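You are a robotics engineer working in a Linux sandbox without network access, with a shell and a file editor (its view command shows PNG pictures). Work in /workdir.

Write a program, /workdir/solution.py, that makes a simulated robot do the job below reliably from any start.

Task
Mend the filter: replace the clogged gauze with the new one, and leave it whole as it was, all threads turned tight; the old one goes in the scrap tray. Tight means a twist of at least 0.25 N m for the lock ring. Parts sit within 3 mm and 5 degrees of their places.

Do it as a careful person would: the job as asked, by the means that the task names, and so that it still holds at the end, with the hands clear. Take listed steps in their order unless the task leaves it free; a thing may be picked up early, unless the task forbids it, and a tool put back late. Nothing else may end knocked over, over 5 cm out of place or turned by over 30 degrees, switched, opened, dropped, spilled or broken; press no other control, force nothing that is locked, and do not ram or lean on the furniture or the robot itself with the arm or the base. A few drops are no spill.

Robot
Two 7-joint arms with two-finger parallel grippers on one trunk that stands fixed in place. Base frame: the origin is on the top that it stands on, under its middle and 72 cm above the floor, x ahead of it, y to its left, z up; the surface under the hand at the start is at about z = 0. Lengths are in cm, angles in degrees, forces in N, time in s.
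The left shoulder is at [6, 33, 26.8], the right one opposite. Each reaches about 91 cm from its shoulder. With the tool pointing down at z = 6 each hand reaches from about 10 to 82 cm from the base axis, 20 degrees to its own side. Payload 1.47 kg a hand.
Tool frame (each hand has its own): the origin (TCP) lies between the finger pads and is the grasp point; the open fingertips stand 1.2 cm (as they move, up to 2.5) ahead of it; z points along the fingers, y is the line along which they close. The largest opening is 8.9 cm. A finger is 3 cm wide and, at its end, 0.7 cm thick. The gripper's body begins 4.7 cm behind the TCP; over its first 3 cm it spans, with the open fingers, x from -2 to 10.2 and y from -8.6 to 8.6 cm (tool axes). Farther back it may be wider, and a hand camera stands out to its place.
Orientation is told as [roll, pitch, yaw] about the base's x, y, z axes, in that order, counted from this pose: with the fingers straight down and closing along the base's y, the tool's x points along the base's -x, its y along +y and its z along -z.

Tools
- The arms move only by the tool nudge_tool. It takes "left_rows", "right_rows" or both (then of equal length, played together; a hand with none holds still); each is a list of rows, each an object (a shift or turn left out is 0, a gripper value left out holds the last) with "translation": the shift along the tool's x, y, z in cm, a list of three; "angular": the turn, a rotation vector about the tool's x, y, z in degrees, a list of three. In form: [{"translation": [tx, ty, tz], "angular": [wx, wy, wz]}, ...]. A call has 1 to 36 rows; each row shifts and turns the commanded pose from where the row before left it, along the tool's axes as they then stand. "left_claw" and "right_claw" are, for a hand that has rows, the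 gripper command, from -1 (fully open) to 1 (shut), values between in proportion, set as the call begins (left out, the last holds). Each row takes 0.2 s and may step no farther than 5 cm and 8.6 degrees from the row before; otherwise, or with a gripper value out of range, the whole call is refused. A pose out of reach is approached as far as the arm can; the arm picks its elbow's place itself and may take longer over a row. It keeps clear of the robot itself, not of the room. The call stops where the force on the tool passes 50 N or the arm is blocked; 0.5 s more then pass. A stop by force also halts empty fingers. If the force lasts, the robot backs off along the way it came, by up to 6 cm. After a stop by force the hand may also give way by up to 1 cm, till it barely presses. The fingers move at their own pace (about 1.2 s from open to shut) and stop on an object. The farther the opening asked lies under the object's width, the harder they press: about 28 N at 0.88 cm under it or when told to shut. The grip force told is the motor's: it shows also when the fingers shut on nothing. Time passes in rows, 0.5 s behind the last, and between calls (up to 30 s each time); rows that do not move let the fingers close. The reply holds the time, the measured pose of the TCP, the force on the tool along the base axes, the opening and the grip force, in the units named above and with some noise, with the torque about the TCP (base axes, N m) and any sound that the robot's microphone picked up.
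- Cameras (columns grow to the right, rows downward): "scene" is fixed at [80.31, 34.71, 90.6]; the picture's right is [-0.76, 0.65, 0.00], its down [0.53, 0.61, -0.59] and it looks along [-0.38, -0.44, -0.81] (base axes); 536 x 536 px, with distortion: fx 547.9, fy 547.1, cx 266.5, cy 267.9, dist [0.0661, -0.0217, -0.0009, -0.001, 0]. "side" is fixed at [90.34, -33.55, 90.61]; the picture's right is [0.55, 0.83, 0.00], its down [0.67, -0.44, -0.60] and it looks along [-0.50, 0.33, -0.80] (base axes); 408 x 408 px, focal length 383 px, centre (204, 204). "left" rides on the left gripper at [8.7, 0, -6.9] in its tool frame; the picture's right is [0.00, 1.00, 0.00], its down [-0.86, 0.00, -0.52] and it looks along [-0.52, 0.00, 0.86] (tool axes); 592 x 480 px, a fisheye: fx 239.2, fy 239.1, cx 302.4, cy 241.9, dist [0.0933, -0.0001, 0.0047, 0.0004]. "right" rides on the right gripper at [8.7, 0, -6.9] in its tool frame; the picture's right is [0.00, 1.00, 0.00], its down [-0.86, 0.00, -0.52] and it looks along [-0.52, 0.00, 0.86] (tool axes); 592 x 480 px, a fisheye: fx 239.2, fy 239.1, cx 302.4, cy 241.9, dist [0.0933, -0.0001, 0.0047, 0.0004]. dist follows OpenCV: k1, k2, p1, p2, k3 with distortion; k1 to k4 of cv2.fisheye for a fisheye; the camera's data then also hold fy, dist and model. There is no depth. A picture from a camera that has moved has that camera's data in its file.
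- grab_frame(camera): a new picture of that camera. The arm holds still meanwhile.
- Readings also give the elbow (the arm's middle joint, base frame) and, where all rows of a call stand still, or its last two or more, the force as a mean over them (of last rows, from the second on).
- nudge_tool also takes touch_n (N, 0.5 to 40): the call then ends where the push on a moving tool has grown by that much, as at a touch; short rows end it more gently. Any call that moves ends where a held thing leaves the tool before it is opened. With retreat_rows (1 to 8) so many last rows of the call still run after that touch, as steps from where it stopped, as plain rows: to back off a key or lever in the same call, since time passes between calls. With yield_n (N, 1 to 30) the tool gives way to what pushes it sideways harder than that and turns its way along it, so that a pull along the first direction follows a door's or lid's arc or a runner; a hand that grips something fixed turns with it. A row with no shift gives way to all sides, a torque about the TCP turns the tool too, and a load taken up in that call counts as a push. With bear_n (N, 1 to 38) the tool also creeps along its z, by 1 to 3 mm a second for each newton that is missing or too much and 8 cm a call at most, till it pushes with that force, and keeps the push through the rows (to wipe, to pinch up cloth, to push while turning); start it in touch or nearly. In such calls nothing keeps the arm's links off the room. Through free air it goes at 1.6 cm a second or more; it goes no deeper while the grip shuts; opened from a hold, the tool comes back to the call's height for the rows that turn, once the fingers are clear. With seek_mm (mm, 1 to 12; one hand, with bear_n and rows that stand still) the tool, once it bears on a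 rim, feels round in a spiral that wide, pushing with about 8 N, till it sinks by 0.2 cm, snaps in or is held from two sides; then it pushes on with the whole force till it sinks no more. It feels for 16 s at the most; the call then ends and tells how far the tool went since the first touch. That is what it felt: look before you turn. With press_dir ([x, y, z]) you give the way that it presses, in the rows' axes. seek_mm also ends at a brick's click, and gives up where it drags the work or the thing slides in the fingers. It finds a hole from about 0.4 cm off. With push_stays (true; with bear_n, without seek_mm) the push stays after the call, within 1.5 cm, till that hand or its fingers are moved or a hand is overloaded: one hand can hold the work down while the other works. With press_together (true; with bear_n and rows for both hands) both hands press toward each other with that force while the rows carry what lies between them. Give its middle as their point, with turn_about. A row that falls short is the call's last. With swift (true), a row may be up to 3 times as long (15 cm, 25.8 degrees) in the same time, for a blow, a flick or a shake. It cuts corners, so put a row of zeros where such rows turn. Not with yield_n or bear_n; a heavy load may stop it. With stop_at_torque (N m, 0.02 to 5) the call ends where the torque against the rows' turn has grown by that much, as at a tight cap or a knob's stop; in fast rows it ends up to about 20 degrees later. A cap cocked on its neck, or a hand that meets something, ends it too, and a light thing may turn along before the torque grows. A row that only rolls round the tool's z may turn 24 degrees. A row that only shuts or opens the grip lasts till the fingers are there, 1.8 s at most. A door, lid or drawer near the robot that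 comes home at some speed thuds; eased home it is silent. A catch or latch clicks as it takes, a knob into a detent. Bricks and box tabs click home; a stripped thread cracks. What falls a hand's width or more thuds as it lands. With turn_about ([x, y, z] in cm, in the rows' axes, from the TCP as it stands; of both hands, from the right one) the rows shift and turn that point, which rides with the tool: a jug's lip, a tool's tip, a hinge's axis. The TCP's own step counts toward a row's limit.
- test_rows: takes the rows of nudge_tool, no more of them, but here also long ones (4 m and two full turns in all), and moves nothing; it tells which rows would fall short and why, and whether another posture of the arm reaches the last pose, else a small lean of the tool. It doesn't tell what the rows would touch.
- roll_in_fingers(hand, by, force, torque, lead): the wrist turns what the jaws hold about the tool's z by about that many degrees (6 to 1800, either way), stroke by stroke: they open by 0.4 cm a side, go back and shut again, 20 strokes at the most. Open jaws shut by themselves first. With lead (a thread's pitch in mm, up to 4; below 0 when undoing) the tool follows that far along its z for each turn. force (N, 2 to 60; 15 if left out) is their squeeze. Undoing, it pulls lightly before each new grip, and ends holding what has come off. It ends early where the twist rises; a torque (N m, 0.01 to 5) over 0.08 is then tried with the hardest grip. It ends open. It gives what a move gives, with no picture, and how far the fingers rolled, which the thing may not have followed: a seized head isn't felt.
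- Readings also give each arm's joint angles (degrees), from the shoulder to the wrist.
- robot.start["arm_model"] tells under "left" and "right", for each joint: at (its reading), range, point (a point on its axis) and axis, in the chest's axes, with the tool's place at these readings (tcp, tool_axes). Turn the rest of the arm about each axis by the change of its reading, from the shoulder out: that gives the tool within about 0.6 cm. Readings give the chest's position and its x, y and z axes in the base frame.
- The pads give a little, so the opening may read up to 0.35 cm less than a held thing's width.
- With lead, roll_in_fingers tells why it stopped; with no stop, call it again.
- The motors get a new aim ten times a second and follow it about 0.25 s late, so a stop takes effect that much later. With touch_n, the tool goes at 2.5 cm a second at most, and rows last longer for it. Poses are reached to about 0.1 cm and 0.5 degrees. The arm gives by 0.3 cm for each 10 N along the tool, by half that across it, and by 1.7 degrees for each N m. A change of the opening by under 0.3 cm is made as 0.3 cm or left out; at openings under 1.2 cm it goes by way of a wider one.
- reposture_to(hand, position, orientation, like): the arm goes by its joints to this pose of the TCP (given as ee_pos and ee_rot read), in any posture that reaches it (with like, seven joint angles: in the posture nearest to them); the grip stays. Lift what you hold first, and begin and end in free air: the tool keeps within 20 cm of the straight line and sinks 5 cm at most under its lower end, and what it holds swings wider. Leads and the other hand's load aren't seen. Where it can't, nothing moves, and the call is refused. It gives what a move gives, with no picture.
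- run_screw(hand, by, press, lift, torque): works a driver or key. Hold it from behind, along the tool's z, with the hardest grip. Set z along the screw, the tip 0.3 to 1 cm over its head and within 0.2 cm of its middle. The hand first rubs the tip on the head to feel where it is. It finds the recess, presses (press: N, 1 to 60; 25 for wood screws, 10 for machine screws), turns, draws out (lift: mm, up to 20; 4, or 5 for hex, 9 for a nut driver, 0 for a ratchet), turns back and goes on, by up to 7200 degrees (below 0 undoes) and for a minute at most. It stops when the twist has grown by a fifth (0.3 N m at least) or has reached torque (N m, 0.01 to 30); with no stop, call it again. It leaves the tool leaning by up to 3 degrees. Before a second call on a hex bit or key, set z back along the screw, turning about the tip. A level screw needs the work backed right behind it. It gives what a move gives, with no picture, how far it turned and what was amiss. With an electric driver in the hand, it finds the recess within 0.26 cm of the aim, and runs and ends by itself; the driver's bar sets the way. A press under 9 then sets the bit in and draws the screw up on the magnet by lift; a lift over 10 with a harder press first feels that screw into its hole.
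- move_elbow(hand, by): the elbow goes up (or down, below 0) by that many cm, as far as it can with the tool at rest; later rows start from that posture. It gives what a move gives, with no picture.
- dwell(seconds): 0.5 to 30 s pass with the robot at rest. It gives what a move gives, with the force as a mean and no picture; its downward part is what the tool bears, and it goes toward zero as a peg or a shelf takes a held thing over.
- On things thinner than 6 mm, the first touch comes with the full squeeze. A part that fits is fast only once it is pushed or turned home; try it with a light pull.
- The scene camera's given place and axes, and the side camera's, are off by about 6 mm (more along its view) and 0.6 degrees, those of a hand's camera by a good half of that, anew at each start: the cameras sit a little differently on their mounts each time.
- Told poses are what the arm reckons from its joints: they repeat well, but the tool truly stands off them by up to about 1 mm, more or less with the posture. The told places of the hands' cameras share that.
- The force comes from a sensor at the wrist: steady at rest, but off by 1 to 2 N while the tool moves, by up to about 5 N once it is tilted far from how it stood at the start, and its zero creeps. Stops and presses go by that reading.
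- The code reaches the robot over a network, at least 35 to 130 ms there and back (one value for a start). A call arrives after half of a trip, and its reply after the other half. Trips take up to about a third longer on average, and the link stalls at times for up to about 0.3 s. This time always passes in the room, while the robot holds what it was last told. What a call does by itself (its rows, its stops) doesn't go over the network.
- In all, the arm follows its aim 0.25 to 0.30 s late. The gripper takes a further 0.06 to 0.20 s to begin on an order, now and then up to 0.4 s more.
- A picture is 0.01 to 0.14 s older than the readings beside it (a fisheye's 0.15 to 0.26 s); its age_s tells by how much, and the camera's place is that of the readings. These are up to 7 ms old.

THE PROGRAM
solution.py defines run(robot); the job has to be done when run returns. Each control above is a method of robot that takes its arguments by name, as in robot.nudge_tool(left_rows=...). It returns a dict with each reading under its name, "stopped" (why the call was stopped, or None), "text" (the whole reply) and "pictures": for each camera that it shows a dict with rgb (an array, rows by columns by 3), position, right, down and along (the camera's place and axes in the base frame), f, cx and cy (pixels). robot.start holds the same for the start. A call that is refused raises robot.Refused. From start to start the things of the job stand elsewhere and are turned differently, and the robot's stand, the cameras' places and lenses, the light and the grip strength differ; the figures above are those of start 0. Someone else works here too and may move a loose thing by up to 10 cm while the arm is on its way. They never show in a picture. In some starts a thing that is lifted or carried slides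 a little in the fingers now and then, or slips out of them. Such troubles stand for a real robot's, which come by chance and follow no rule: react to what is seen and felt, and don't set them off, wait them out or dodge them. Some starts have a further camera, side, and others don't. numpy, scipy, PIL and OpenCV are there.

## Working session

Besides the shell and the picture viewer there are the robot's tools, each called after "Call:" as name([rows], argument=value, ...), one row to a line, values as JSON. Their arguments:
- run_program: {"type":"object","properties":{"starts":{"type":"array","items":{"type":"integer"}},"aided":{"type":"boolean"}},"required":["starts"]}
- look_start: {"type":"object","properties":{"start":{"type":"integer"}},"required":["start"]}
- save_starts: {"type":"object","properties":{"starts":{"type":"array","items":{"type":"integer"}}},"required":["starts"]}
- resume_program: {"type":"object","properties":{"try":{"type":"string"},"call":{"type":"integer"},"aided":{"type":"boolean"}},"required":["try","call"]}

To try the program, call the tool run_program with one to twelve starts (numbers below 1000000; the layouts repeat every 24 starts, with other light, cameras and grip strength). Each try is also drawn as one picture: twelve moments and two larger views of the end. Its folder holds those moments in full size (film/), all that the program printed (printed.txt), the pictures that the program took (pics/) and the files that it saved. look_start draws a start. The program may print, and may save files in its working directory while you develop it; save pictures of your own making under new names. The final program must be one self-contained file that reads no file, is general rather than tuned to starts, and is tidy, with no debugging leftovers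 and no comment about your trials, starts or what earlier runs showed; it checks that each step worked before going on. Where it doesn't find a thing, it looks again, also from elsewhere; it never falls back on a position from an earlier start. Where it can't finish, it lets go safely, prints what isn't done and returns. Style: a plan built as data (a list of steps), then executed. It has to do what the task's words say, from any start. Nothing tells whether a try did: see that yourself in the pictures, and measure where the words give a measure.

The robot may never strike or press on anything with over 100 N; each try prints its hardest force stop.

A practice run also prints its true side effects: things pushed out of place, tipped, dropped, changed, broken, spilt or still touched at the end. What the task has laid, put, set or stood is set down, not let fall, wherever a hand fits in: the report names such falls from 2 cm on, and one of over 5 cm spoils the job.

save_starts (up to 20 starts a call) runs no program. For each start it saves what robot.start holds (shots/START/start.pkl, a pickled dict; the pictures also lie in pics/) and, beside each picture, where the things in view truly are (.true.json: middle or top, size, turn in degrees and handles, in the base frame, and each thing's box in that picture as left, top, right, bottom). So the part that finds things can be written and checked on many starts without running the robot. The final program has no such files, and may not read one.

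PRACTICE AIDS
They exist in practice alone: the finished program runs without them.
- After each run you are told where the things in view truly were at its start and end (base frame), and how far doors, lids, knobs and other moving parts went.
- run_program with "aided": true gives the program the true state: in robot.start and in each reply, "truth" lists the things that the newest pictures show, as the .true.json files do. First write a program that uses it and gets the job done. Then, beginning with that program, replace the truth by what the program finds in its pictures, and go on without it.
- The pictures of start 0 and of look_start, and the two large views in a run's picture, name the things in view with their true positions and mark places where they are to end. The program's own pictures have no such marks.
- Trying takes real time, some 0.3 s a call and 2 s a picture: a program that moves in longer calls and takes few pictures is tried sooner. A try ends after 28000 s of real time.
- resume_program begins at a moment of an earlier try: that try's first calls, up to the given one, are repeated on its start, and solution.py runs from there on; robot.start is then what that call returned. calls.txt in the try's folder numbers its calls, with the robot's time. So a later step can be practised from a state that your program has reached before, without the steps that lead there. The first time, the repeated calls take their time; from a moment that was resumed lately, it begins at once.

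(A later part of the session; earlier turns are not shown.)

```bash
cd /workdir; head -n 330 src/5_job.py
```

```text
# ---------------------------------------------------------------- the job

# width: where it is gripped; bite: how far the fingertips reach below its top; radius and length: of its
# outline as it hangs in the hand; seat: the height of its top in the filter; play: how far over its seat it
# may be felt to bear and yet be in; pull: the force that it may take to come free.
Part = namedtuple("Part", "name shape width bite radius length seat play pull")
ROD = Part("magnet rod", "knob", 2.38, 1.55, 1.2, 6.1, 16.9, 1.3, 5)
CANISTER = Part("canister", "canister", 4.32, 3.55, 3.0, 9.0, 15.2, 1.9, 12)
BAFFLE = Part("flow baffle", "baffle", 3.14, 1.55, 1.6, 1.8, 13.9, 0.35, 5)
OLD_GAUZE = Part("clogged gauze", "gauze", 2.88, 2.75, 1.5, 5.8, 12.8, 0.7, 5)
NEW_GAUZE = OLD_GAUZE._replace(name="new gauze")

# The places that take parts: the height and the shape of their mouth, their floor, and the blocks that they fill.
MOUTHS = {"filter": (8.2, None), "stand": (3.0, "stand"), "tray": (0.4, None)}
FLOORS = {"stand": 0.5, "tray": 0.4}
FIXTURES = {"filter": [(0, 8.2, 2.8), (BOARD_HALF, 1.5), ((8.0, 0.0), 6.0, 1.8)],
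            "stand": [(0, 3.0, 2.4)], "tray": [(TRAY_HALF, 2.5)]}
RING_WIDTH, RING_SWING, RING_RUN, RING_TIGHT = 5.9, 20, 1250, 0.45
FINGERTIP, SQUEEZE = 2.4, 0.7
LEANS = (0.0, 20.0, -25.0, 45.0, 55.0)
LOOSEN, TIGHTEN = 1, -1
GOOD_FIT = 0.3

# lean: of the tool while the part is upright; top: the middle of the part's top in the tool frame;
# tilt: how far the part is tipped away from the wrist where it is taken or left.
Hold = namedtuple("Hold", "hand part lean top tilt", defaults=(0,))


def hold_on(hand, part, lean):
    """The hold that takes an upright part with the lowest corner of the pads."""
    slant = np.sin(np.radians(lean))
    depth = part.bite - 1.5 * abs(slant) * (1 - abs(slant))
    return Hold(hand, part, lean, depth * tool_axes(0.0, lean)[2] + (-1.5 * slant, 0, FINGERTIP))


def fallen_holds(hand, part, tilt):
    """Holds on a fallen part, each with the tilt at which it can be set down: a quarter turn less, or the same."""
    if tilt == 180:
        return [(Hold(hand, part, -115.0, (-1.1, 0, FINGERTIP) - 0.55 * tool_axes(0.0, 65.0)[2], -180), -90)]
    holds = []
    for lean in (65.0, 78.0, 90.0, 110.0, -90.0, -70.0):
        signed = tilt if lean > 0 else -tilt
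        axis, up = tool_axes(0.0, lean)[2], tool_axes(0.0, lean - signed)[2]
        top = (0, 0, FINGERTIP) + (1.05 - 1.5 * abs(up[0])) * up + min(part.bite - 1.45, 1.4) * axis
        holds.append((Hold(hand, part, lean, top, signed), 0 if 0 < lean < 90 else signed))
    return holds


def opening(hold):
    """How far the fingers open round a part; less for a fallen one, which may lie close to something."""
    return hold.part.width + (1.2 if hold.tilt else 2.2)


def load_of(hold):
    """The held part as a capsule in the tool frame."""
    part, down = hold.part, -tool_axes(0.0, hold.lean)[2]
    depths = min(part.radius, part.length / 2), max(part.length - 0.7 * part.radius, part.length / 2)
    return [(*(hold.top + down * depth for depth in depths), part.radius + 0.2)]


def top_at(part, place, tilt=0):
    """The height of the middle of a part's top at a place."""
    half, middle = RESTS[part.shape][0][0], RESTS[part.shape][abs(tilt)][0]
    return part.seat if place == "filter" else FLOORS.get(place, 0) + middle + half * heading(tilt)[0]


def rise(part):
    """How far a part is lifted straight up."""
    return 9.0 - FINGERTIP + part.bite


def held_pose(hold, xy, top, yaw):
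    """The tool's pose that has the top of the held part at a spot."""
    axes = tool_axes(yaw, hold.lean - hold.tilt)
    return at_height(xy, top) - axes @ hold.top, axes


def look_pose(xy, z, yaw, lean=0.0, aside=0.0):
    """The tool's pose at a height from which its camera looks at a spot."""
    aside = aside + np.maximum(10 * np.sin(np.radians(lean)), 0)
    return at_height(xy + aside[..., None] * heading(yaw), z), tool_axes(yaw, lean)


def ring_pose(xy, azimuth, back=0.0, lift=0.0):
    """The tool's pose that holds the lock ring from the side."""
    axes = tool_axes(azimuth, 45.0)
    return at_height(xy + back * heading(azimuth), 7.7 + lift) - 0.3 * axes[..., 0] - axes[..., 2], axes


def sweep(xy, yaw, turns):
    """The tool's poses as its fingertips on the lock ring go from each of some turns to the next."""
    angles = [a for ends in zip(turns, turns[1:]) for a in np.linspace(*ends, int(np.ptp(ends) / 30), endpoint=False)]
    return [(at_height(xy, 10.8), tool_axes(yaw + angle)) for angle in angles + [turns[-1]]]


def part_poses(hold, xy, top, yaw):
    """The tool's pose for a held part as a function of its lift, offset and twist from a place."""
    return lambda lift, offset=0.0, twist=0.0: held_pose(hold, xy + offset, top + lift, yaw + twist)


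def glance_pose(hold, xy, top, yaw):
    """The tool's pose from which its camera sees a place past the held part."""
    return look_pose(xy, top + 9, yaw, hold.lean - hold.tilt, 1.5 * hold.part.radius)


def spiral():
    """Small offsets and twists in the order in which they are tried."""
    rings = [radius * heading(np.arange(count) * 360 / count)
             for radius, count in ((0.0, 1), (0.13, 6), (0.26, 10), (0.4, 14))]
    return zip(np.vstack(rings), cycle((0.0, 7.0, -7.0)))


class Job:
    def __init__(self, robot):
        self.drv = Driver(robot)
        self.room = self.drv.room
        self.views = [self.drv.view(camera, picture) for camera, picture in robot.start["pictures"].items()]
        self.cameras = list(robot.start["pictures"])
        self.places = {}  # the filter, the stand, the tray and each part's spot on the table: x, y, turn
        self.axis = {}  # the filter's axis as each hand finds it
        self.doubted = {name: [] for name in LOOKS}  # spots where a thing was looked for in vain
        # The place of each part; None while it is held or lost.
        self.where = {**dict.fromkeys((OLD_GAUZE, BAFFLE, CANISTER, ROD), "filter"), NEW_GAUZE: NEW_GAUZE.name}
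        self.hold = self.origin = self.last_hand = None  # the last hold, and where it took its part from

    # ------------------------------------------------------------ finding things

    def furnish(self):
        """Tell the room what stands where."""
        blocks = {name: [(place, *block) for block in FIXTURES[name]]
                  for name, place in self.places.items() if name in FIXTURES}
        for part, name in self.where.items():
            if name in self.places:
                blocks.setdefault(name, []).append((self.places[name], 0, top_at(part, name), part.radius))
        self.room.blocks = blocks

    def set_place(self, name, xy, angle=None):
        self.places[name] = np.r_[xy[:2], self.places[name][2] if angle is None else angle]
        self.furnish()

    def set_part(self, part, place):
        self.where[part] = place
        self.furnish()

    def survey(self):
        """Look over the table from above and note what stands where."""
        for hand in HANDS * 2 + (None,):
            self.room.table = find_table(self.views)
            self.room.leaflet = find_leaflet(self.views, self.room.table)
            self.drv.fence_in()
            if hand:
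                self.look_around(hand, self.views, *self.room.table)
        self.search("filter", self.views, *self.room.table)
        self.turn_board(self.views)
        self.drv.choose_homes(self.places["filter"][:2])
        for name in ("tray", "stand", NEW_GAUZE.name):
            self.search(name, self.views, *self.room.table)

    def turn_board(self, views):
        xy = self.places["filter"][:2]
        self.set_place("filter", xy, find_board_turn(views, self.room, xy))

    def look_around(self, hand, views, low, high):
        """Add a picture from high up of the part of an area that some views show least."""
        drv, arm = self.drv, self.drv.arms[hand]
        points = grid(np.maximum(low, self.room.table[0]) + 2, np.minimum(high, self.room.table[1]), 4.0)
        known = sum((v.sees(points) & ~self.room.hides(v.eye, points)) * (np.linalg.norm(points - v.eye, axis=2) < 65)
                    for v in views).ravel()
        q = arm.random_postures(drv.rng, 3000)
        place, axes = arm.pose(q)
        slack = Space(arm, self.room, drv.balls(other_hand(hand)), drv.hand_balls(hand)).slack(q)
        good = (slack > 4) & between(place[:, 2], 32, 48) & (np.abs(q[:, [2, 4]]).max(1) < 50)
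        if good.any():
            q, place, axes = q[good], place[good], axes[good]
            rays = points.reshape(-1, 3) - (place + axes @ (8.7, 0, -6.9))[:, None]
            ranges = np.linalg.norm(rays, axis=2)
            shown = (np.einsum("nij,nj->ni", rays, axes @ (-0.3, 0, 0.95)) > 0.72 * ranges) & (ranges < 65)
            effort = np.abs(q - drv.posture(hand))[:, :6].sum(1)
            drv.travel(hand, q[(shown @ 0.3 ** known / len(known) - effort / 5000).argmax()])
            views.append(drv.look(hand))

    def search(self, name, views, low, high):
        """Find a thing in an area, with more views if these do not show it."""
        for hand in HANDS * 3:
            place = find_thing(views, self.room, name, low, high, self.doubted[name])
            if place is not None:
                return self.set_place(name, place, place[2])
            self.look_around(hand, views, low, high)
        raise Trouble(f"the {name} is not found")

    def find_again(self, name):
        """Find a thing near where it was last or else anywhere, from new pictures alone."""
        views, xy = [self.drv.look(camera) for camera in self.cameras], self.places[name][:2]
        try:
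            self.search(name, views, xy - 20, xy + 20)
        except Trouble:
            self.search(name, views, *self.room.table)

    def circle(self, hand, name, z):
        """Yield close views of a place from ever other sides."""
        options = np.array([(yaw, lean) for yaw in YAWS[::2] for lean in (0.0, 25.0)])
        apart = np.full(len(options), 180.0)
        self.drv.grip(hand, 6.0)
        for height in (10, 6, 13, 7, 10, 8, 12):
            xy = self.places[name][:2]
            option = self.drv.take(Work(hand, lambda o: [look_pose(xy, z + height, o[:, 0], o[:, 1])], options,
                                        hand_shape(6.0), liking=apart / 50 - options[:, 1] / 20))
            if option is not None:
                apart = np.minimum(apart, np.abs(wrapped(options[:, 0] - option[0])))
                yield self.drv.look(hand)

    def calibrate(self):
        """Learn how each hand's camera sits on its mount, from views of the rod's knob from several sides."""
        drv, views = self.drv, []
        for hand in sorted(set(HANDS) - set(drv.mounts)):
            sightings = []
            for view in self.circle(hand, "filter", ROD.seat):
                views.append(view)
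                xy = self.places["filter"][:2]
                fit, top = fit_upright(view, ROD.shape, at_height(xy, ROD.seat), 3.0)
                if fit > GOOD_FIT:
                    sightings.append((view, top))
                    self.set_place("filter", top)
                elif not self.axis and not sightings:
                    self.search("filter", views, xy - 16, xy + 16)
                if len(sightings) == 5:
                    break
            if len(sightings) >= 4:
                mount, spots = fit_mount(sightings)
                if np.ptp(spots, axis=0).max() > 0.25:
                    raise Trouble(f"the {hand} camera's views of the knob do not agree")
                drv.mounts[hand], self.axis[hand], self.last_hand = mount, spots.mean(0), hand
                self.set_place("filter", self.axis[hand])
        if not drv.mounts:
            raise Trouble("no hand sees the knob")
        self.turn_board(self.views + views)

    def stack(self, place):
        """The heights and the shapes of what is at a place, from the top down to its mouth."""
        tops = [(top_at(part, place), part.shape) for part, at in self.where.items() if at == place]
        return sorted(tops, reverse=True) + [MOUTHS.get(place, (0.0, None))]

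    def measure(self, hand, view, place):
        """Where a hand's close view shows the topmost thing at a place to be, or None."""
        xy, stack = self.places[place][:2], self.stack(place)
        if place == "tray":
            found = find_thing([view], self.room, place, xy - 16, xy + 16)
            if found is None or len(stack) > 1 and share_of(view, "rust", found, TRAY_HALF, 1.5) < 0.004:
                return None
            return found[:2]
        fits = [fit_upright(view, shape, at_height(xy, z), 0.48 if place == "filter" else 3.0)
                for z, shape in stack[:1 + (place == "filter")] if shape]
        if fits:
            return fits[0][1][:2] if fits[0][0] >= max(GOOD_FIT, fits[-1][0]) else None
        if place == "filter":
            return self.axis[hand]
        return xy if share_of(view, "other", self.places[place], (3.0, 3.0), 0.0) < 0.2 else None

    def visit(self, place, work_at):
        """Bring a hand to where a work at a place begins; returns the option chosen and the measured spot."""
        for _ in range(4):
            work, expected = work_at(self.places[place][:2]), self.places[place][:2]
            option = self.drv.take(work)
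            if option is None:
                self.doubt(place)
                raise Trouble(f"the {work.hand} arm has no room at the {place}")
            found = self.measure(work.hand, self.drv.look(work.hand), place)
            if found is None:
                self.doubt(place)
            else:
                if place != "filter":
                    self.set_place(place, found)
                if np.linalg.norm(found - expected) < 1.5:
                    return option, found
            self.drv.troubles += 1
        raise Trouble(f"the {place} is not seen as it should be")

    def doubt(self, place):
        """Take it that a loose thing is not at its place, or that a spot of the table will not do for one."""
        if place != "filter":
            self.doubted[place].append(self.places[place][:2])
            if place in FIXTURES:
                return self.find_again(place)
            for part in [part for part, at in self.where.items() if at == place]:
                self.set_part(part, None)
            raise Trouble(f"the spot for the {place} is not as it was thought to be")

    def find_lost(self, part, goal):
        """Find a part that has left the fingers or its spot: where it came from, at its goal, or on the table."""
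        drv, hand = self.drv, self.hold.hand
        place, axes = drv.pose(hand)
        xy = np.clip(self.places.setdefault(part.name, place * (1, 1, 0))[:2], *self.room.table)
        drv.move(hand, place + np.clip(26 - place[2], 0, 9) * UP, axes, step=1.0)
        drv.grip(hand, opening(self.hold))
        for name in [name for name in FIXTURES if name in (self.origin, goal)]:
            self.set_part(part, name)
            work = self.part_work(self.choose_hold(part, [name])[0], name, self.places[name][:2])
            if drv.take(work) is not None and self.measure(work.hand, drv.look(work.hand), name) is not None:
                return
            self.set_part(part, None)
        views = [drv.look(camera) for camera in self.cameras]
        for hand, reach in zip(cycle(HANDS), (10, 20, 20, 30, 150, 150)):
            self.look_around(hand, views, xy - reach, xy + reach)
            spot = find_thing(views, self.room, part.name, xy - reach, xy + reach, self.doubted[part.name], lost=True)
            rest = None if spot is None else self.examine(part, spot, views)
            self.set_place(part.name, rest.middle if rest else xy)
            if rest:
                self.set_part(part, part.name)
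                return self.stand_up(part, rest) if rest.tilt else None
        raise Trouble(f"the {part.name} is not found")

    def examine(self, part, spot, views):
        """How close views show a part to rest near a spot of the table, or None; one of them is added to views."""
        self.set_place(part.name, spot)
        close = list(islice(chain(*(self.circle(hand, part.name, 7.0) for hand in self.drv.mounts)), 3))
        views += close[:1]
        near = find_thing(close, self.room, part.name, spot[:2] - 8, spot[:2] + 8, lost=True) if close else None
        rests = [] if near is None else [fit_rest(close, part.shape, near[:2], tilt) for tilt in RESTS[part.shape]]
        rests = [rest for rest in rests if rest.fit > 0.2 and self.room.things_distance(rest.middle * (1, 1, 0)) > 0.5]
        if not rests:
            self.doubted[part.name].append(spot[:2])
        return max(rests, key=lambda rest: rest.fit, default=None)

    def stand_up(self, part, rest):
        """Set a part that has fallen over on a bare spot: tipped back if there is room for that, else as it lies."""
        drv, choices = self.drv, []
        for hold, tilt in chain(*(fallen_holds(hand, part, rest.tilt) for hand in drv.mounts)):
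            there = self.free_spot(hold._replace(tilt=tilt)).slack
```

```bash
cd /workdir; tail -n +331 src/5_job.py
```

```text
            for azimuth in rest.azimuth + np.array([0, 180] if part.shape == "gauze" else [0]):
                top = rest.middle + RESTS[part.shape][0][0] * tipped(azimuth, rest.tilt)[:, 2]
                yaws = YAWS if rest.tilt == 180 else np.array([azimuth + 180 * (hold.tilt > 0)])
                work = self.part_work(hold, part.name, top[:2], yaws)._replace(needed=-1.7)
                slack = min(drv.stance(work).slack, there)
                choices.append(((slack > -0.5 and tilt == 0, slack), hold, tilt, top, work))
        worth, hold, tilt, top, work = max(choices, key=lambda choice: choice[0])
        self.log("stand up", worth, hold.hand, hold.lean, tilt)
        self.hold, self.origin, self.last_hand = hold, part.name, hold.hand
        drv.grip(hold.hand, opening(hold))
        yaw = drv.take(work)
        self.set_part(part, None)
        if yaw is None:
            raise Trouble(f"no arm has room at the fallen {part.name}")
        self.grasp(None, part_poses(hold, top[:2], top[2], yaw))
        self.hold = hold._replace(tilt=tilt)
        self.put(part.name)

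    # ------------------------------------------------------------ moving parts

    def part_work(self, hold, place, xy, options=YAWS, liking=0.0):
        """The work of taking or leaving a part at a place; options are yaws, or spots with yaws."""
        part, top = hold.part, top_at(hold.part, place, hold.tilt)

        def script(o):
            spot, yaw = (xy, o) if o.ndim == 1 else (o[:, :2], o[:, 2])
            return ([held_pose(hold, spot, top + share * rise(part), yaw) for share in (0, 0.5, 1)]
                    + [glance_pose(hold, spot, top, yaw)])

        return Work(hold.hand, script, options, hand_shape(opening(hold)) + load_of(hold), (place,), liking)

    def choose_hold(self, part, places):
        """The hold that has most room at some places, and that room."""
        choices = []
        for lean in LEANS:
            for hand in self.drv.mounts:
                hold = hold_on(hand, part, lean)
                stances = [self.drv.stance(self.part_work(hold, p, self.places[p][:2])) for p in places]
                worth = min(s.score for s in stances) + 0.4 * (hand == self.last_hand) - abs(lean) / 70
                choices.append((worth, min(s.slack for s in stances), hold))
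            _, slack, hold = max(choices, key=lambda choice: choice[0])
            if slack > 1.0:
                break
        return hold, slack

    def free_spot(self, hold):
        """The stance for leaving a part on a bare spot: near the filter, but away from other things and the edge."""
        room, drv = self.room, self.drv
        points = grid(room.table[0] + 7, room.table[1] - 6, 3.0)
        bare = np.max([v.shows("table", points) * v.sees(points) for v in self.views], axis=0) > 0.5
        apart = np.min([room.things_distance(points), room.walls_distance(points), room.feet_distance(points),
                        *(np.linalg.norm(points[..., :2] - xy, axis=2) for xy in self.doubted[hold.part.name])], axis=0)
        spots, apart = points[bare & (apart > 6)][:, :2], apart[bare & (apart > 6)]
        if not len(spots):
            raise Trouble("the table has no bare spot")
        inside = np.minimum(spots - room.table[0], room.table[1] - spots).min(1)
        away = np.linalg.norm(spots - self.places["filter"][:2], axis=1)
        liking = (np.minimum(apart, 10) + 0.5 * np.minimum(inside, 16) - 0.4 * away) / 5
        best = np.argsort(-liking)[:24]
        options = np.array([(*spots[i], yaw) for i in best for yaw in YAWS[::4]])
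        work = self.part_work(hold, hold.part.name, None, options, np.repeat(liking[best], len(YAWS[::4])))
        return drv.stance(work)

    def holding(self):
        return any(self.drv.load.values())

    def carry(self, part, goal):
        """Take a part from where it is to the filter, the stand, the tray or the table."""
        goal, ends = (part.name, []) if goal == "table" else (goal, [goal])
        if not self.holding():
            if self.where[part] is None:
                self.find_lost(part, goal)
            if self.where[part] == goal != "filter":
                return
            hold, slack = self.choose_hold(part, [self.where[part]] + ends)
            if slack < 0 and ends:  # no one hold does for both places
                self.pick(self.choose_hold(part, [self.where[part]])[0])
                self.put(part.name)
                hold, _ = self.choose_hold(part, [part.name, goal])
            self.pick(hold)
        try:
            self.put(goal)
        except Trouble:
            self.put_back()
            raise

    def stow_rod(self):
        """Put the rod in its stand or, where that is hard to reach, on the table."""
        cramped = self.drv.troubles > 1 or self.choose_hold(ROD, ["filter", "stand"])[1] < 1.2
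        self.carry(ROD, "table" if cramped else "stand")

    def put_back(self):
        """Set a part down that is still held, so that it can be taken anew."""
        if self.holding():
            self.put(self.hold.part.name)

    def pick(self, hold):
        """Take a part, and see that the one under it has stayed."""
        drv, hand, part, place = self.drv, hold.hand, hold.part, self.where[hold.part]
        self.hold, self.origin, self.last_hand = hold, place, hand
        drv.grip(hand, opening(hold))
        yaw, xy = self.visit(place, lambda xy: self.part_work(hold, place, xy))
        pose = part_poses(hold, xy, top_at(part, place), yaw)
        self.grasp(place, pose)
        if place == "filter" and part in (CANISTER, BAFFLE):
            drv.move(hand, *glance_pose(hold, xy, part.seat, yaw))
            if self.measure(hand, drv.look(hand), place) is None:
                self.set_down(place, pose)
                raise Trouble(f"what is under the {part.name} does not stay when it is lifted")

    def grasp(self, place, pose):
        """Go down on a part with open fingers, grip it and lift it."""
        drv, hand, part = self.drv, self.hold.hand, self.hold.part
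        drv.move(hand, *pose(rise(part)))
        try:
            drv.settle(hand, *pose(part.bite + 0.8), within=0.15)
            if drv.move(hand, *pose(0), step=0.5, touch_n=3):
                raise Trouble(f"the fingers meet something at the {part.name}")
            drv.settle(hand, *pose(0))
            if abs(drv.grip(hand, part.width - SQUEEZE) - part.width) > 0.2:
                raise Trouble(f"the {part.name} is not in the fingers")
            drv.load[hand] = load_of(self.hold)
            if part == BAFFLE and place == "filter":
                self.wiggle(pose)
            if (drv.move(hand, *pose(1.3), step=0.1, touch_n=part.pull)
                    or drv.move(hand, *pose(rise(part)), step=0.5, touch_n=5)):
                drv.move(hand, *pose(0), step=0.15, touch_n=3)
                raise Trouble(f"the {part.name} does not come free")
        except Trouble as trouble:
            self.set_part(part, None if isinstance(trouble, Slip) else place)
            drv.release(hand, opening(self.hold))
            drv.move(hand, *pose(rise(part)), step=0.6)
            raise
        self.places.pop(part.name, None)
        self.set_part(part, None)

    def wiggle(self, pose):
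        """Ease the baffle off the gauze, which may cling to it, in small circles with a twist."""
        drv, hand, shares = self.drv, self.hold.hand, np.linspace(0, 1, 25)[1:]
        for lift, radius, twists in ((0.25, 0.3, (0, 14)), (0.95, 0.4, (14, 0))):
            drv.move(hand, *pose(lift, 0.0, twists[0]), step=0.1, touch_n=5)
            drv.glide(hand, [pose(lift, radius * min(8 * s, 1, 8 - 8 * s) * heading(720 * s), np.interp(s, (0, 1), twists))
                             for s in shares])

    def put(self, place):
        """Leave the held part at a place, and see that it stands there."""
        drv, hold = self.drv, self.hold
        hand, part, top = hold.hand, hold.part, top_at(hold.part, place, hold.tilt)
        if place == part.name:
            self.set_place(place, self.free_spot(hold).option, 0.0)
        yaw, xy = self.visit(place, lambda xy: self.part_work(hold, place, xy))
        self.set_down(place, part_poses(hold, xy, top, yaw))
        drv.move(hand, *glance_pose(hold, xy, top, yaw))
        if hold.tilt or self.measure(hand, drv.look(hand), place) is None:
            self.set_part(part, None)
            raise Trouble(f"the {part.name} is not seen upright where it was put")

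    def set_down(self, place, pose):
        """Lower the held part to its seat, let go of it and lift the hand."""
        drv, hand, part = self.drv, self.hold.hand, self.hold.part
        drv.move(hand, *pose(rise(part)))
        drv.move(hand, *pose(self.stack(place)[0][0] + part.length - top_at(part, place) + 0.9), step=0.5, touch_n=3)
        play = part.play if place in ("filter", "stand") else 1.9
        aside = self.feel_in(pose, play, self.lift_from(pose) + 0.35 * bool(drv.reply["stopped"]))
        if aside is None:
            drv.move(hand, *pose(rise(part)), step=0.3)
            raise Trouble(f"the {part.name} does not go in")
        drv.release(hand, opening(self.hold))
        self.set_part(part, place)
        drv.move(hand, *pose(max(self.lift_from(pose), 0) + part.bite + 0.8, *aside), step=0.6)
        if place == "filter" and part in (BAFFLE, ROD):
            high = self.press_home(pose)
            if high > 0.3:
                self.grasp(place, lambda lift, *aside: pose(lift + high, *aside))
                raise Trouble(f"the {part.name} does not sit on its seat")
        drv.move(hand, *pose(rise(part)))

    def lift_from(self, pose):
        return self.drv.pose(self.hold.hand)[0][2] - pose(0)[0][2]

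    def feel_in(self, pose, play, lift, centre=0.0, size=1.0):
        """Lower the held part from a lift till it bears within its play; returns the offset and twist, or None.

        Where it bears higher, it is tried a little aside; once it is partly in, by less."""
        drv, hand = self.drv, self.hold.hand
        for offset, twist in spiral():
            aside = centre + size * offset, twist * (self.hold.lean == 0)
            drv.settle(hand, *pose(lift, *aside), within=0.05 if size == 1 else 0.3)
            if not any(drv.move(hand, *pose(low, *aside), step=step, touch_n=2)
                       for low, step in ((max(lift - 1.3, -0.7), 0.08), (-1.5, 0.15))):
                return None
            short = self.lift_from(pose)
            self.log("put", self.hold.part.name, aside[0].round(2), aside[1], "short", round(short, 2))
            if short < play:
                return aside
            drv.move(hand, *pose(short + 0.35, *aside), step=0.1)
            if short < lift - 1.3:
                return self.feel_in(pose, play, short + 0.35, aside[0], 0.7 * size)
            lift = short + 0.35
        return None

    def press_home(self, pose):
        """Press lightly on the top of a part with the fingertips; returns how far it stands over its seat."""
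        drv, hand, part = self.drv, self.hold.hand, self.hold.part
        drv.grip(hand, part.width - 1.6)
        drv.move(hand, *pose(part.bite - 0.6), step=0.1, touch_n=3)
        high = self.lift_from(pose) - part.bite
        self.log("press", part.name, round(high, 2), drv.read(hand, "contact_force"))
        drv.move(hand, *pose(part.bite + high + 1.0), step=0.5)
        drv.grip(hand, opening(self.hold))
        return high

    # ------------------------------------------------------------ the lock ring

    def side_work(self, hand, xy, sense):
        """The work of turning the ring a little with a grip from the side; options are the wrist's azimuths."""
        way_out = ((0, 0), (3, 0), (3, 6), (3, 12))
        steps = [(sense * RING_SWING, *step) for step in way_out[::-1]] + [(0, *step) for step in way_out]
        return Work(hand, lambda o: [ring_pose(xy, o + swing, back, lift) for swing, back, lift in steps],
                    YAWS, hand_shape(7.5), ("filter",))

    def spin_work(self, hand, xy, stroke):
        """The work of spinning the ring from above; options are the yaws in the middle of a stroke."""
        return Work(hand, lambda o: (sweep(xy, o, (stroke / 2, -stroke / 2, 0))
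                                     + [look_pose(xy, CANISTER.seat + height, o) for height in (2, 9)]),
                    YAWS[::2], hand_shape(5.3), ("filter",))

    def best_stance(self, work_of):
        """The best stance of either hand for a work at the filter, and that hand."""
        stances = {hand: self.drv.stance(work_of(hand, self.places["filter"][:2])) for hand in self.drv.mounts}
        hand = max(stances, key=lambda hand: stances[hand].score + 0.3 * (hand == self.last_hand))
        return stances[hand], hand

    def twists(self, hand):
        """Some readings of the torque on a tool at rest about the filter's axis."""
        drv, readings = self.drv, []
        for _ in range(3):
            drv.rest()
            lever, force = (drv.pose(hand)[0][:2] - self.places["filter"][:2]) / 100, drv.read(hand, "contact_force")
            readings.append(drv.read(hand, "torque")[2] + lever[0] * force[1] - lever[1] * force[0])
        self.log("twist", np.round(readings, 2))
        return np.array(readings)

    def wrench_ring(self, sense):
        """Grip the ring from the side and break it loose or turn it tight."""
        drv = self.drv
        self.last_hand = hand = self.best_stance(lambda hand, xy: self.side_work(hand, xy, sense))[1]
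        drv.grip(hand, 7.5)
        azimuth, xy = self.visit("filter", lambda xy: self.side_work(hand, xy, sense))
        drv.settle(hand, *ring_pose(xy, azimuth, 3, 9), within=0.2)
        try:
            if any(drv.move(hand, *ring_pose(xy, azimuth, back), step=0.5, touch_n=4) for back in (3, 0)):
                raise Trouble("the fingers meet something at the lock ring")
            drv.settle(hand, *ring_pose(xy, azimuth))
            zero, firm = self.twists(hand).mean(), 0
            if abs(drv.grip(hand, RING_WIDTH - 1.0) - RING_WIDTH) > 0.25:
                raise Trouble("the lock ring is not in the fingers")
            if sense == LOOSEN:
                azimuth += RING_SWING
                if drv.move(hand, *ring_pose(xy, azimuth), turn_step=1.0):
                    raise Trouble("the lock ring does not come loose")
                return
            for azimuth in azimuth - np.arange(1, RING_SWING + 1):
                drv.move(hand, *ring_pose(xy, azimuth))
                firm += np.sum(self.twists(hand) - zero > RING_TIGHT)
                if firm >= 3:
                    return
            raise Trouble("the lock ring does not get tight")
        finally:
            drv.grip(hand, 7.5)
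            drv.move(hand, *ring_pose(xy, azimuth, 3, max(drv.pose(hand)[0][2] - ring_pose(xy, 0.0)[0][2], 0)), step=1.0)
            drv.move(hand, *ring_pose(xy, azimuth, 3, 12))

    def spin_ring(self, sense):
        """Run the loose ring off, or down to its seat, with the fingertips on its top."""
        if self.where[CANISTER] != "filter":
            return
        for stroke in (300, 240, 180, 120, 60):
            stance, hand = self.best_stance(lambda hand, xy: self.spin_work(hand, xy, stroke))
            if stance.slack > 1.0:
                break
        self.last_hand, turned = hand, 0
        while turned < (RING_RUN if sense == LOOSEN else 1.5 * RING_RUN):
            strokes, seated = self.stroke_ring(hand, sense, stroke, -(-RING_RUN // stroke) - turned // stroke)
            turned += strokes * stroke
            if seated:
                return
        if sense == TIGHTEN:
            raise Trouble("the lock ring does not come to its seat")

    def stroke_ring(self, hand, sense, stroke, count):
        """Spin the ring while the arm has room, by up to count strokes; returns how many, and if it is seated."""
        drv = self.drv
        drv.grip(hand, 5.3)
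        yaw, xy = self.visit("filter", lambda xy: self.spin_work(hand, xy, stroke))
        space, half, at = drv.space(self.spin_work(hand, xy, stroke)), sense * stroke / 2, 0.0
        drv.settle(hand, *look_pose(xy, 18.5, yaw), within=0.1)
        try:
            if drv.move(hand, *look_pose(xy, 12.2, yaw), step=0.5, touch_n=3):
                raise Trouble("the fingers meet the canister")
            drv.grip(hand, 4.95)
            for done in range(1, max(count, 1) + 1):
                drv.roll(hand, -half - at)
                at = -half
                drv.settle(hand, *look_pose(xy, 12.0, yaw + at), within=0.08)
                drv.move(hand, *look_pose(xy, 10.2, yaw + at), step=0.2, touch_n=3)
                stopped = drv.roll(hand, 2 * half, bear_n=6, **({"stop_at_torque": 0.12} if sense == TIGHTEN else {}))
                place, axes = drv.pose(hand)
                at = wrapped(np.degrees(np.arctan2(-axes[0, 1], axes[1, 1])) - yaw)
                self.log("stroke", stroke, round(place[2], 2), stopped, drv.posture(hand).round())
                drv.move(hand, *look_pose(xy, 12.2, yaw + at), step=0.4)
                if sense == TIGHTEN and stopped and place[2] < 10.95:
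                    return done, True
                if space.follow(drv.posture(hand), sweep(xy, yaw, (at, -half, half)))[0] < 0:
                    break
            return done, False
        finally:
            drv.grip(hand, 5.6)
            drv.move(hand, *look_pose(xy, CANISTER.seat + 9, yaw + at), step=1.5)

    def stand_clear(self):
        for hand in (self.last_hand, other_hand(self.last_hand)) if self.last_hand else ():
            self.drv.park(hand)

    def give_up(self):
        """Set down what is held, and take the hands away."""
        for action in (self.put_back, self.put_back, self.stand_clear):
            with suppress(Trouble):
                action()

    def log(self, *words):
        pass


# After a trouble a step is tried again, beginning so many steps back.
Step = namedtuple("Step", "title action arguments back", defaults=((), 0))
PLAN = [
    Step("look over the table", Job.survey),
    Step("learn how the hand cameras sit", Job.calibrate),
    Step("draw the magnet rod and stow it", Job.stow_rod),
    Step("break the lock ring loose", Job.wrench_ring, (LOOSEN,)),
    Step("run the lock ring off", Job.spin_ring, (LOOSEN,)),
    Step("set the canister and ring aside", Job.carry, (CANISTER, "table"), back=1),
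    Step("set the flow baffle aside", Job.carry, (BAFFLE, "table")),
    Step("put the clogged gauze in the scrap tray", Job.carry, (OLD_GAUZE, "tray")),
    Step("fit the new gauze", Job.carry, (NEW_GAUZE, "filter")),
    Step("fit the flow baffle", Job.carry, (BAFFLE, "filter")),
    Step("fit the canister and ring", Job.carry, (CANISTER, "filter")),
    Step("run the lock ring on", Job.spin_ring, (TIGHTEN,)),
    Step("tighten the lock ring", Job.wrench_ring, (TIGHTEN,), back=1),
    Step("fit the magnet rod", Job.carry, (ROD, "filter")),
    Step("take the hands away", Job.stand_clear),
]


def run(robot):
    job, troubles, number = Job(robot), [0] * len(PLAN), 0
    while number < len(PLAN):
        step = PLAN[number]
        try:
            job.log("STEP", step.title)
            job.drv.troubles = troubles[number]
            step.action(job, *step.arguments)
            number += 1
        except (Trouble, robot.Refused) as trouble:
            troubles[number] += 1
            print(f"Trouble with the step '{step.title}': {trouble}.")
            if troubles[number] > 6:
                job.give_up()
                print("Not done: " + "; ".join(step.title for step in PLAN[number:]) + ".")
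                return
            number -= step.back
    print("The filter is mended.")
```

```bash
cd /workdir; for s in 0 4 12 18; do echo "== $s"; ls runs/055_start$s | head -20; grep -n -i "stand up\|trouble\|drop\|slip" runs/055_start$s/log.txt | head -30; cat runs/055_start$s/printed.txt | head -30; done; cat dev/aid.py; cat dev/y3.py; cat dev/r2.py
```

```text
== 0
calls.txt
film
film.png
log.txt
pics
printed.txt
shots.pkl
solution.py
62:#212 t381 stand up (np.False_, np.float64(-1.9813310287858446)) right -70.0 -97
76:#244 t452 stand up (np.False_, np.float64(-1.9757985020209523)) right 90.0 97
90:#275 t521 stand up (np.False_, np.float64(-1.9470021776632163)) right -70.0 -97
104:#305 t587 stand up (np.False_, np.float64(-1.9605165658876478)) right -90.0 -97
118:#346 t670 stand up (np.False_, np.float64(-1.9510832080949216)) right 110.0 97
132:#377 t737 stand up (np.False_, np.float64(-1.9892039424947143)) right 78.0 0
LET GO canister mid [ 49. -24.  21.] call 179
Trouble with the step 'set the canister and ring aside': practice.
MOVED gauze [50.5, -20.4, 2.9] [50.4, -19.5, 2.9] call 184
Trouble with the step 'set the canister and ring aside': no arm has room at the fallen canister.
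Trouble with the step 'set the canister and ring aside': no arm has room at the fallen canister.
Trouble with the step 'set the canister and ring aside': no arm has room at the fallen canister.
Trouble with the step 'set the canister and ring aside': no arm has room at the fallen canister.
Trouble with the step 'set the canister and ring aside': no arm has room at the fallen canister.
Trouble with the step 'set the canister and ring aside': no arm has room at the fallen canister.
Not done: set the canister and ring aside; set the flow baffle aside; put the clogged gauze in the scrap tray; fit the new gauze; fit the flow baffle; fit the canister and ring; run the lock ring on; tighten the lock ring; fit the magnet rod; take the hands away.
calls 381 t 773 cpu 224
== 4
calls.txt
film
film.png
log.txt
pics
printed.txt
shots.pkl
solution.py
38:#142 t218 stand up (np.False_, np.float64(-5.9346738772878815)) left 110.0 81
48:#171 t270 stand up (np.False_, np.float64(-5.96038022581374)) left 110.0 81
58:#199 t318 stand up (np.False_, np.float64(-5.955187376773177)) left 110.0 81
76:#258 t416 stand up (np.False_, np.float64(-5.934798876423896)) left 110.0 81
118:#368 t606 stand up (np.False_, np.float64(-5.926844985846056)) left 110.0 81
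128:#394 t650 stand up (np.False_, np.float64(-5.995749139755263)) right 110.0 81
LET GO magnet rod mid [22. 24. 25.] call 89
Trouble with the step 'draw the magnet rod and stow it': practice.
Trouble with the step 'draw the magnet rod and stow it': no arm has room at the fallen magnet rod.
Trouble with the step 'draw the magnet rod and stow it': no arm has room at the fallen magnet rod.
Trouble with the step 'draw the magnet rod and stow it': no arm has room at the fallen magnet rod.
Trouble with the step 'draw the magnet rod and stow it': no arm has room at the fallen magnet rod.
Trouble with the step 'draw the magnet rod and stow it': no arm has room at the fallen magnet rod.
Trouble with the step 'draw the magnet rod and stow it': no arm has room at the fallen magnet rod.
Not done: draw the magnet rod and stow it; break the lock ring loose; run the lock ring off; set the canister and ring aside; set the flow baffle aside; put the clogged gauze in the scrap tray; fit the new gauze; fit the flow baffle; fit the canister and ring; run the lock ring on; tighten the lock ring; fit the magnet rod; take the hands away.
calls 400 t 667 cpu 104
== 12
calls.txt
film
film.png
log.txt
pics
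printed.txt
shots.pkl
solution.py
132:#561 t906 stand up (np.False_, np.float64(-1.9522630379173456)) left 110.0 81
142:#603 t980 stand up (np.False_, np.float64(-1.9733414535787577)) left 110.0 81
162:#671 t1095 stand up (np.False_, np.float64(-1.956383795729463)) left 110.0 81
173:#701 t1140 stand up (np.False_, np.float64(-1.955300508543012)) left 110.0 81
183:#744 t1218 stand up (np.False_, np.float64(-1.9668554926291972)) left 110.0 81
193:#773 t1260 stand up (np.False_, np.float64(-1.993592383728393)) left 110.0 81
LET GO magnet rod lift [12. -4. 16.] call 518
Trouble with the step 'fit the magnet rod': practice.
Trouble with the step 'fit the magnet rod': no arm has room at the fallen magnet rod.
Trouble with the step 'fit the magnet rod': no arm has room at the fallen magnet rod.
Trouble with the step 'fit the magnet rod': no arm has room at the fallen magnet rod.
Trouble with the step 'fit the magnet rod': no arm has room at the fallen magnet rod.
Trouble with the step 'fit the magnet rod': no arm has room at the fallen magnet rod.
Trouble with the step 'fit the magnet rod': no arm has room at the fallen magnet rod.
Not done: fit the magnet rod; take the hands away.
calls 779 t 1279 cpu 108
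== 18
calls.txt
film
film.png
log.txt
pics
printed.txt
shots.pkl
solution.py
60:#213 t373 stand up (True, np.float64(2.736523509634368)) right 78.0 0
86:#266 t499 stand up (True, np.float64(2.099485723674018)) right 78.0 0
152:#382 t798 stand up (True, np.float64(2.7568560044896504)) right 65.0 0
280:#636 t1448 stand up (True, np.float64(2.4013310442096705)) right 78.0 0
LET GO canister mid [42. -7. 25.] call 168
Trouble with the step 'set the canister and ring aside': practice.
Trouble with the step 'set the canister and ring aside': the fingers meet something at the canister.
Trouble with the step 'set the canister and ring aside': the fingers meet something at the canister.
Trouble with the step 'set the canister and ring aside': the canister is not in the fingers.
Trouble with the step 'set the canister and ring aside': the canister is not found.
SLID inhand canister lean 78.0 off [-0.02  0.05  0.79] tilt 0 width 4.25 force 22.4 call 656
LET GO flow baffle lift [43. -5. 23.] call 692
Trouble with the step 'set the flow baffle aside': practice.
Trouble with the step 'set the flow baffle aside': the flow baffle is not found.
Trouble with the step 'set the flow baffle aside': the flow baffle is not found.
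Trouble with the step 'set the flow baffle aside': the flow baffle is not found.
Trouble with the step 'set the flow baffle aside': the flow baffle is not found.
Trouble with the step 'set the flow baffle aside': the flow baffle is not found.
Trouble with the step 'set the flow baffle aside': the flow baffle is not found.
Not done: set the flow baffle aside; put the clogged gauze in the scrap tray; fit the new gauze; fit the flow baffle; fit the canister and ring; run the lock ring on; tighten the lock ring; fit the magnet rod; take the hands away.
calls 1104 t 2107 cpu 733


# ---- development aids
import pickle, time, traceback, sys, zlib
np.set_printoptions(precision=2, suppress=True, linewidth=200)
SHOTS = []
LOG = open('log.txt', 'w')
NAMES = {'knob':['magnet rod'],'canister':['filter canister'],'baffle':['flow baffle'],'gauze':['gauze','clogged gauze'],'stand':['magnet stand'],'cup':[]}
TRUE = {'magnet rod':'magnet rod','canister':'filter canister','flow baffle':'flow baffle','clogged gauze':'clogged gauze','new gauze':'gauze'}
def log(*w): print(*w, file=LOG, flush=True)
class Spy:
    def __init__(s, robot):
        s.r=robot; s.start=robot.start; s.Refused=robot.Refused; s.n=0; s.truth=robot.start.get('truth'); s.t=0; s.seen={}
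    def __getattr__(s, name):
        def call(**kw):
            s.n+=1
            try: r=getattr(s.r,name)(**kw)
            except s.r.Refused as e:
                log('   #%d REFUSED'%s.n,name,str(e)[:150]); raise
            s.t=r.get('t',s.t)
            if name=='grab_frame':
                s.truth=r.get('truth'); s.pic=r['pictures'][kw['camera']]
                for t in things(s):
                    if 'centre' in t and t['name'] in ('gauze','magnet stand','scrap tray','leaflet') and t['centre'][2]<3.2:
                        o=s.seen.get(t['name'])
                        if o is not None and np.linalg.norm(np.subtract(o,t['centre']))>0.6: log('   #%d MOVED'%s.n,t['name'],o,t['centre']); print('MOVED',t['name'],o,t['centre'],'call',s.n)
                        s.seen[t['name']]=t['centre']
            extra=[l for l in r['text'].split('\n') if l and not l.startswith(('t:','left_','right_','chest','left joints','right joints','head pan'))]
            if name!='grab_frame' and extra and not (('touch_n' in kw and 'changed by as much' in extra[0] or 'torque grew' in extra[0]) and len(extra)==1):
                log('   #%d'%s.n,name,' | '.join(extra)[:300])
            if name=='reposture_to':
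                e=np.array(r[kw['hand']+'_joint angles'])-kw['like']
                if np.abs(e).max()>15: log('   #%d posture off'%s.n,np.round(kw['like']),e.round())
            return r
        return call
def things(spy):
    T=spy.truth or []
    return T.get('things',T) if isinstance(T,dict) else T
def small(pic):
    p=dict(pic); p['jpg']=cv2.imencode('.png',np.asarray(p.pop('rgb'),np.uint8))[1]; return p
Job.log=lambda s,*w: log('#%d t%.0f'%(s.drv.robot.n,s.drv.robot.t),*w)
AXIS=[]; HOLD={}
_measure=Job.measure
def measure(s,hand,view,place):
    xy=s.places[place][:2]; z,shape=s.stack(place)[0]; spy=s.drv.robot
    found=_measure(s,hand,view,place)
    c=[np.r_[t['centre'][:2],t['foot_top_z'][1],t['tilt']] for t in things(spy) if t['name'] in NAMES.get(shape,['scrap tray'] if place=='tray' else [])]
    if shape is None and place=='filter' and AXIS: c=[np.r_[AXIS[0],z,0]]
    true=min(c,key=lambda p:np.linalg.norm(p[:3]-np.r_[xy,z])) if c else None
    if shape=='knob' and not AXIS and true is not None: AXIS.append(true[:2])
    SHOTS[-1].update(kind='measure',place=place,shape=shape,xy=xy,top=z,true=true,found=found)
    score=fit_upright(view,shape,at_height(xy if found is None else found,z),0.3)[0] if shape else 0
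    s.log('measure',place,shape,'expected',xy,z,'true',true,'error',None if found is None or true is None else found-true[:2],'found',found,'score %.2f'%score)
    return found
Job.measure=measure
def inhand(drv,hand):
    hold=HOLD.get(hand)
    if not hold or not drv.load[hand]: return
    p,R=drv.pose(hand)
    for t in things(drv.robot):
        if t['name']==TRUE[hold.part.name]:
            up=tool_axes(0.0,hold.lean)[2]
            off=R.T@(np.array(t['centre'])-p)-(hold.top-up*t['size'][2]/2)
            SHOTS[-1].update(hold=tuple(hold[:1])+(tuple(hold.part),)+tuple(hold[2:]),off=off,tilt=t['tilt'])
            w='inhand',hold.part.name,'lean',hold.lean,'off',off,'tilt',t['tilt'],'width',drv.read(hand,'width'),'force',drv.read(hand,'finger_force')
            log('#%d'%drv.robot.n,*w)
            if np.abs(off).max()>0.33 or t['tilt']>2: print('SLID',*w,'call',drv.robot.n)
_grasp=Job.grasp
def grasp(s,place,pose):
    hold=s.hold; s.log('hold',hold.hand,hold.part.name,hold.lean,hold.tilt); HOLD[hold.hand]=hold
    _grasp(s,place,pose)
Job.grasp=grasp
_fr=fit_rest
def fit_rest(views,shape,xy,tilt):
    t0=time.process_time(); r=_fr(views,shape,xy,tilt)
    SHOTS[-1].update(kind='rest',shape=shape,xy=xy,count=len(views))
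    log('   rest',shape,'tilt',tilt,'fit %.2f'%r.fit,r.middle,r.azimuth,'cpu %.0f'%(time.process_time()-t0),[(t['centre'],t['tilt']) for t in SHOTS[-1]['truth'] if t['name'] in NAMES[shape]]); return r
_take=Driver.take
def take(s,work):
    o=_take(s,work)
    if o is None: return log('   no room',work.hand,work.near)
    log('   took',work.hand,'option',o,'slack %.1f'%s.slack_ahead(work,o),s.posture(work.hand).round(),'strain %.0f'%s.arms[work.hand].strain(s.posture(work.hand)[None])[0]); return o
Driver.take=take
_survey=Job.survey
def survey(s):
    _survey(s); s.log('survey',s.room.table.ravel(),s.room.leaflet,s.places)
_cal=Job.calibrate
def calibrate(s):
    _cal(s); s.log('mounts',s.drv.mounts,s.places['filter'])
PLAN=[p._replace(action={_survey:survey,_cal:calibrate}.get(p.action,p.action)) for p in PLAN]
_fm=fit_mount
def fit_mount(sg):
    r=_fm(sg); log('   leftover %.2f of %d'%(np.ptp(r[1],axis=0).max(),len(sg))); return r
_look=Driver.look
def look(s,camera):
    v=_look(s,camera)
    SHOTS.append(dict(kind='any',camera=camera,pic=small(s.robot.pic),truth=things(s.robot),n=s.robot.n,mount=s.mounts.get(camera),pose=s.pose(camera) if camera in HANDS else None,balls=np.vstack([Space.MAST]+[s.balls(h) for h in HANDS])))
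    if camera in HANDS: inhand(s,camera)
    return v
Driver.look=look
_run=run
def run(robot):
    spy=Spy(robot); t0=time.process_time()
    try: _run(spy)
    except Exception: traceback.print_exc(file=sys.stdout)
    print('calls',spy.n,'t %.0f'%spy.t,'cpu %.0f'%(time.process_time()-t0))
    pickle.dump(SHOTS,open('shots.pkl','wb'))

# practice for the recovery: parts are let go at chance moments of a carry
RNG=np.random.default_rng(int(abs(time.time()*1000))%100000)
DONE=set(); MODE=[None]; _put=Job.put; _swing=Driver.swing; _sd=Job.set_down
def let_go(drv,hand,mode):
    MODE[0]=None; p=drv.pose(hand)[0]; drv.load[hand]=[]; drv.grip(hand,drv.read(hand,'width')+0.5); drv.robot.dwell(seconds=3)
    print('LET GO',HOLD[hand].part.name,mode,p.round(),'call',drv.robot.n); log('#%d LET GO'%drv.robot.n,mode,p.round())
    raise Slip('practice')
def put(s,place):
    key=s.hold.part.name,s.drv.troubles>0,place=='filter'
    if not key[1] and RNG.random()<0.4: MODE[0]=RNG.choice(['lift','mid','mid','goal'])
    if MODE[0]=='lift': let_go(s.drv,s.hold.hand,'lift')
    return _put(s,place)
def swing(s,hand,goal):
    if MODE[0]=='mid' and s.load[hand]:
        q=s.posture(hand); _swing(s,hand,q+RNG.uniform(0.2,0.9)*(goal-q)); let_go(s,hand,'mid')
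    return _swing(s,hand,goal)
def set_down(s,place,pose):
    if MODE[0]=='goal':
        s.drv.move(s.hold.hand,*pose(rise(s.hold.part)*RNG.uniform(0.8,1))); let_go(s.drv,s.hold.hand,'goal')
    return _sd(s,place,pose)
Job.put=put; Driver.swing=swing; Job.set_down=set_down
import sys
args=sys.argv[1:]; sys.argv=['x']
exec(open('/workdir/dev/fake.py').read().split("if __name__")[0])
rng=np.random.default_rng(1)
class Done(Exception): pass
def study(n):
    T=truth_of(n); F=Fake(n); Driver.view=lambda s,c,p:None; s=Job(F)
    s.room.table,s.room.leaflet=rooms[n]; s.views=[Bare()]
    if T['leaflet'] is not None: s.room.leaflet=T['leaflet']
    s.drv.fence_in(); s.drv.choose_homes(T['filter'][:2])
    for k in ('filter','tray','stand','new gauze'): s.set_place(k,T[k],T[k][2])
    s.drv.mounts={h:np.zeros(6) for h in HANDS}
    s.set_part(ROD,'stand')
    for p in (CANISTER,BAFFLE):
        h=s.choose_hold(p,['filter'])[0]; s.set_place(p.name,s.free_spot(h).option,0.0); s.set_part(p,p.name)
    s.set_part(OLD_GAUZE,None); out=[]
    def log(*w): out.append('%s:%d/%.1f(%.0f)'%(part.shape[0],w[3],w[1][1],d)); raise Done
    s.log=log; t0=time.time()
    for part,tilt in ((OLD_GAUZE,90),(OLD_GAUZE,90),(ROD,81),(CANISTER,98),(BAFFLE,90),(BAFFLE,180)):
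        was=s.where[part]; old=s.places.get(part.name); s.set_part(part,None)
        while 1:
            a=s.places[rng.choice(['stand','tray','new gauze','canister'])][:2]; u=rng.random()
            xy=a*u+(1-u)*s.places['filter'][:2]+rng.normal(0,6,2); az=rng.uniform(0,360)
            P=at_height(xy+np.linspace(-.4,.4,3)[:,None]*part.length*heading(az),1.0); r=part.radius
            d=s.room.things_distance(P).min()
            if d>r and s.room.walls_distance(P).min()>r and s.room.feet_distance(P).min()>r and (xy>s.room.table[0]+2).all() and (xy<s.room.table[1]-2).all(): break
        s.set_place(part.name,xy,0.0); s.set_part(part,part.name)
        try: s.stand_up(part,Rest(1,at_height(xy,RESTS[part.shape][tilt][0]),az,tilt))
        except Done: pass
        if old is not None: s.places[part.name]=old
        s.set_part(part,was)
    print(n,*out,'%.0fs'%(time.time()-t0),flush=True)
for n in args: study(int(n))
```

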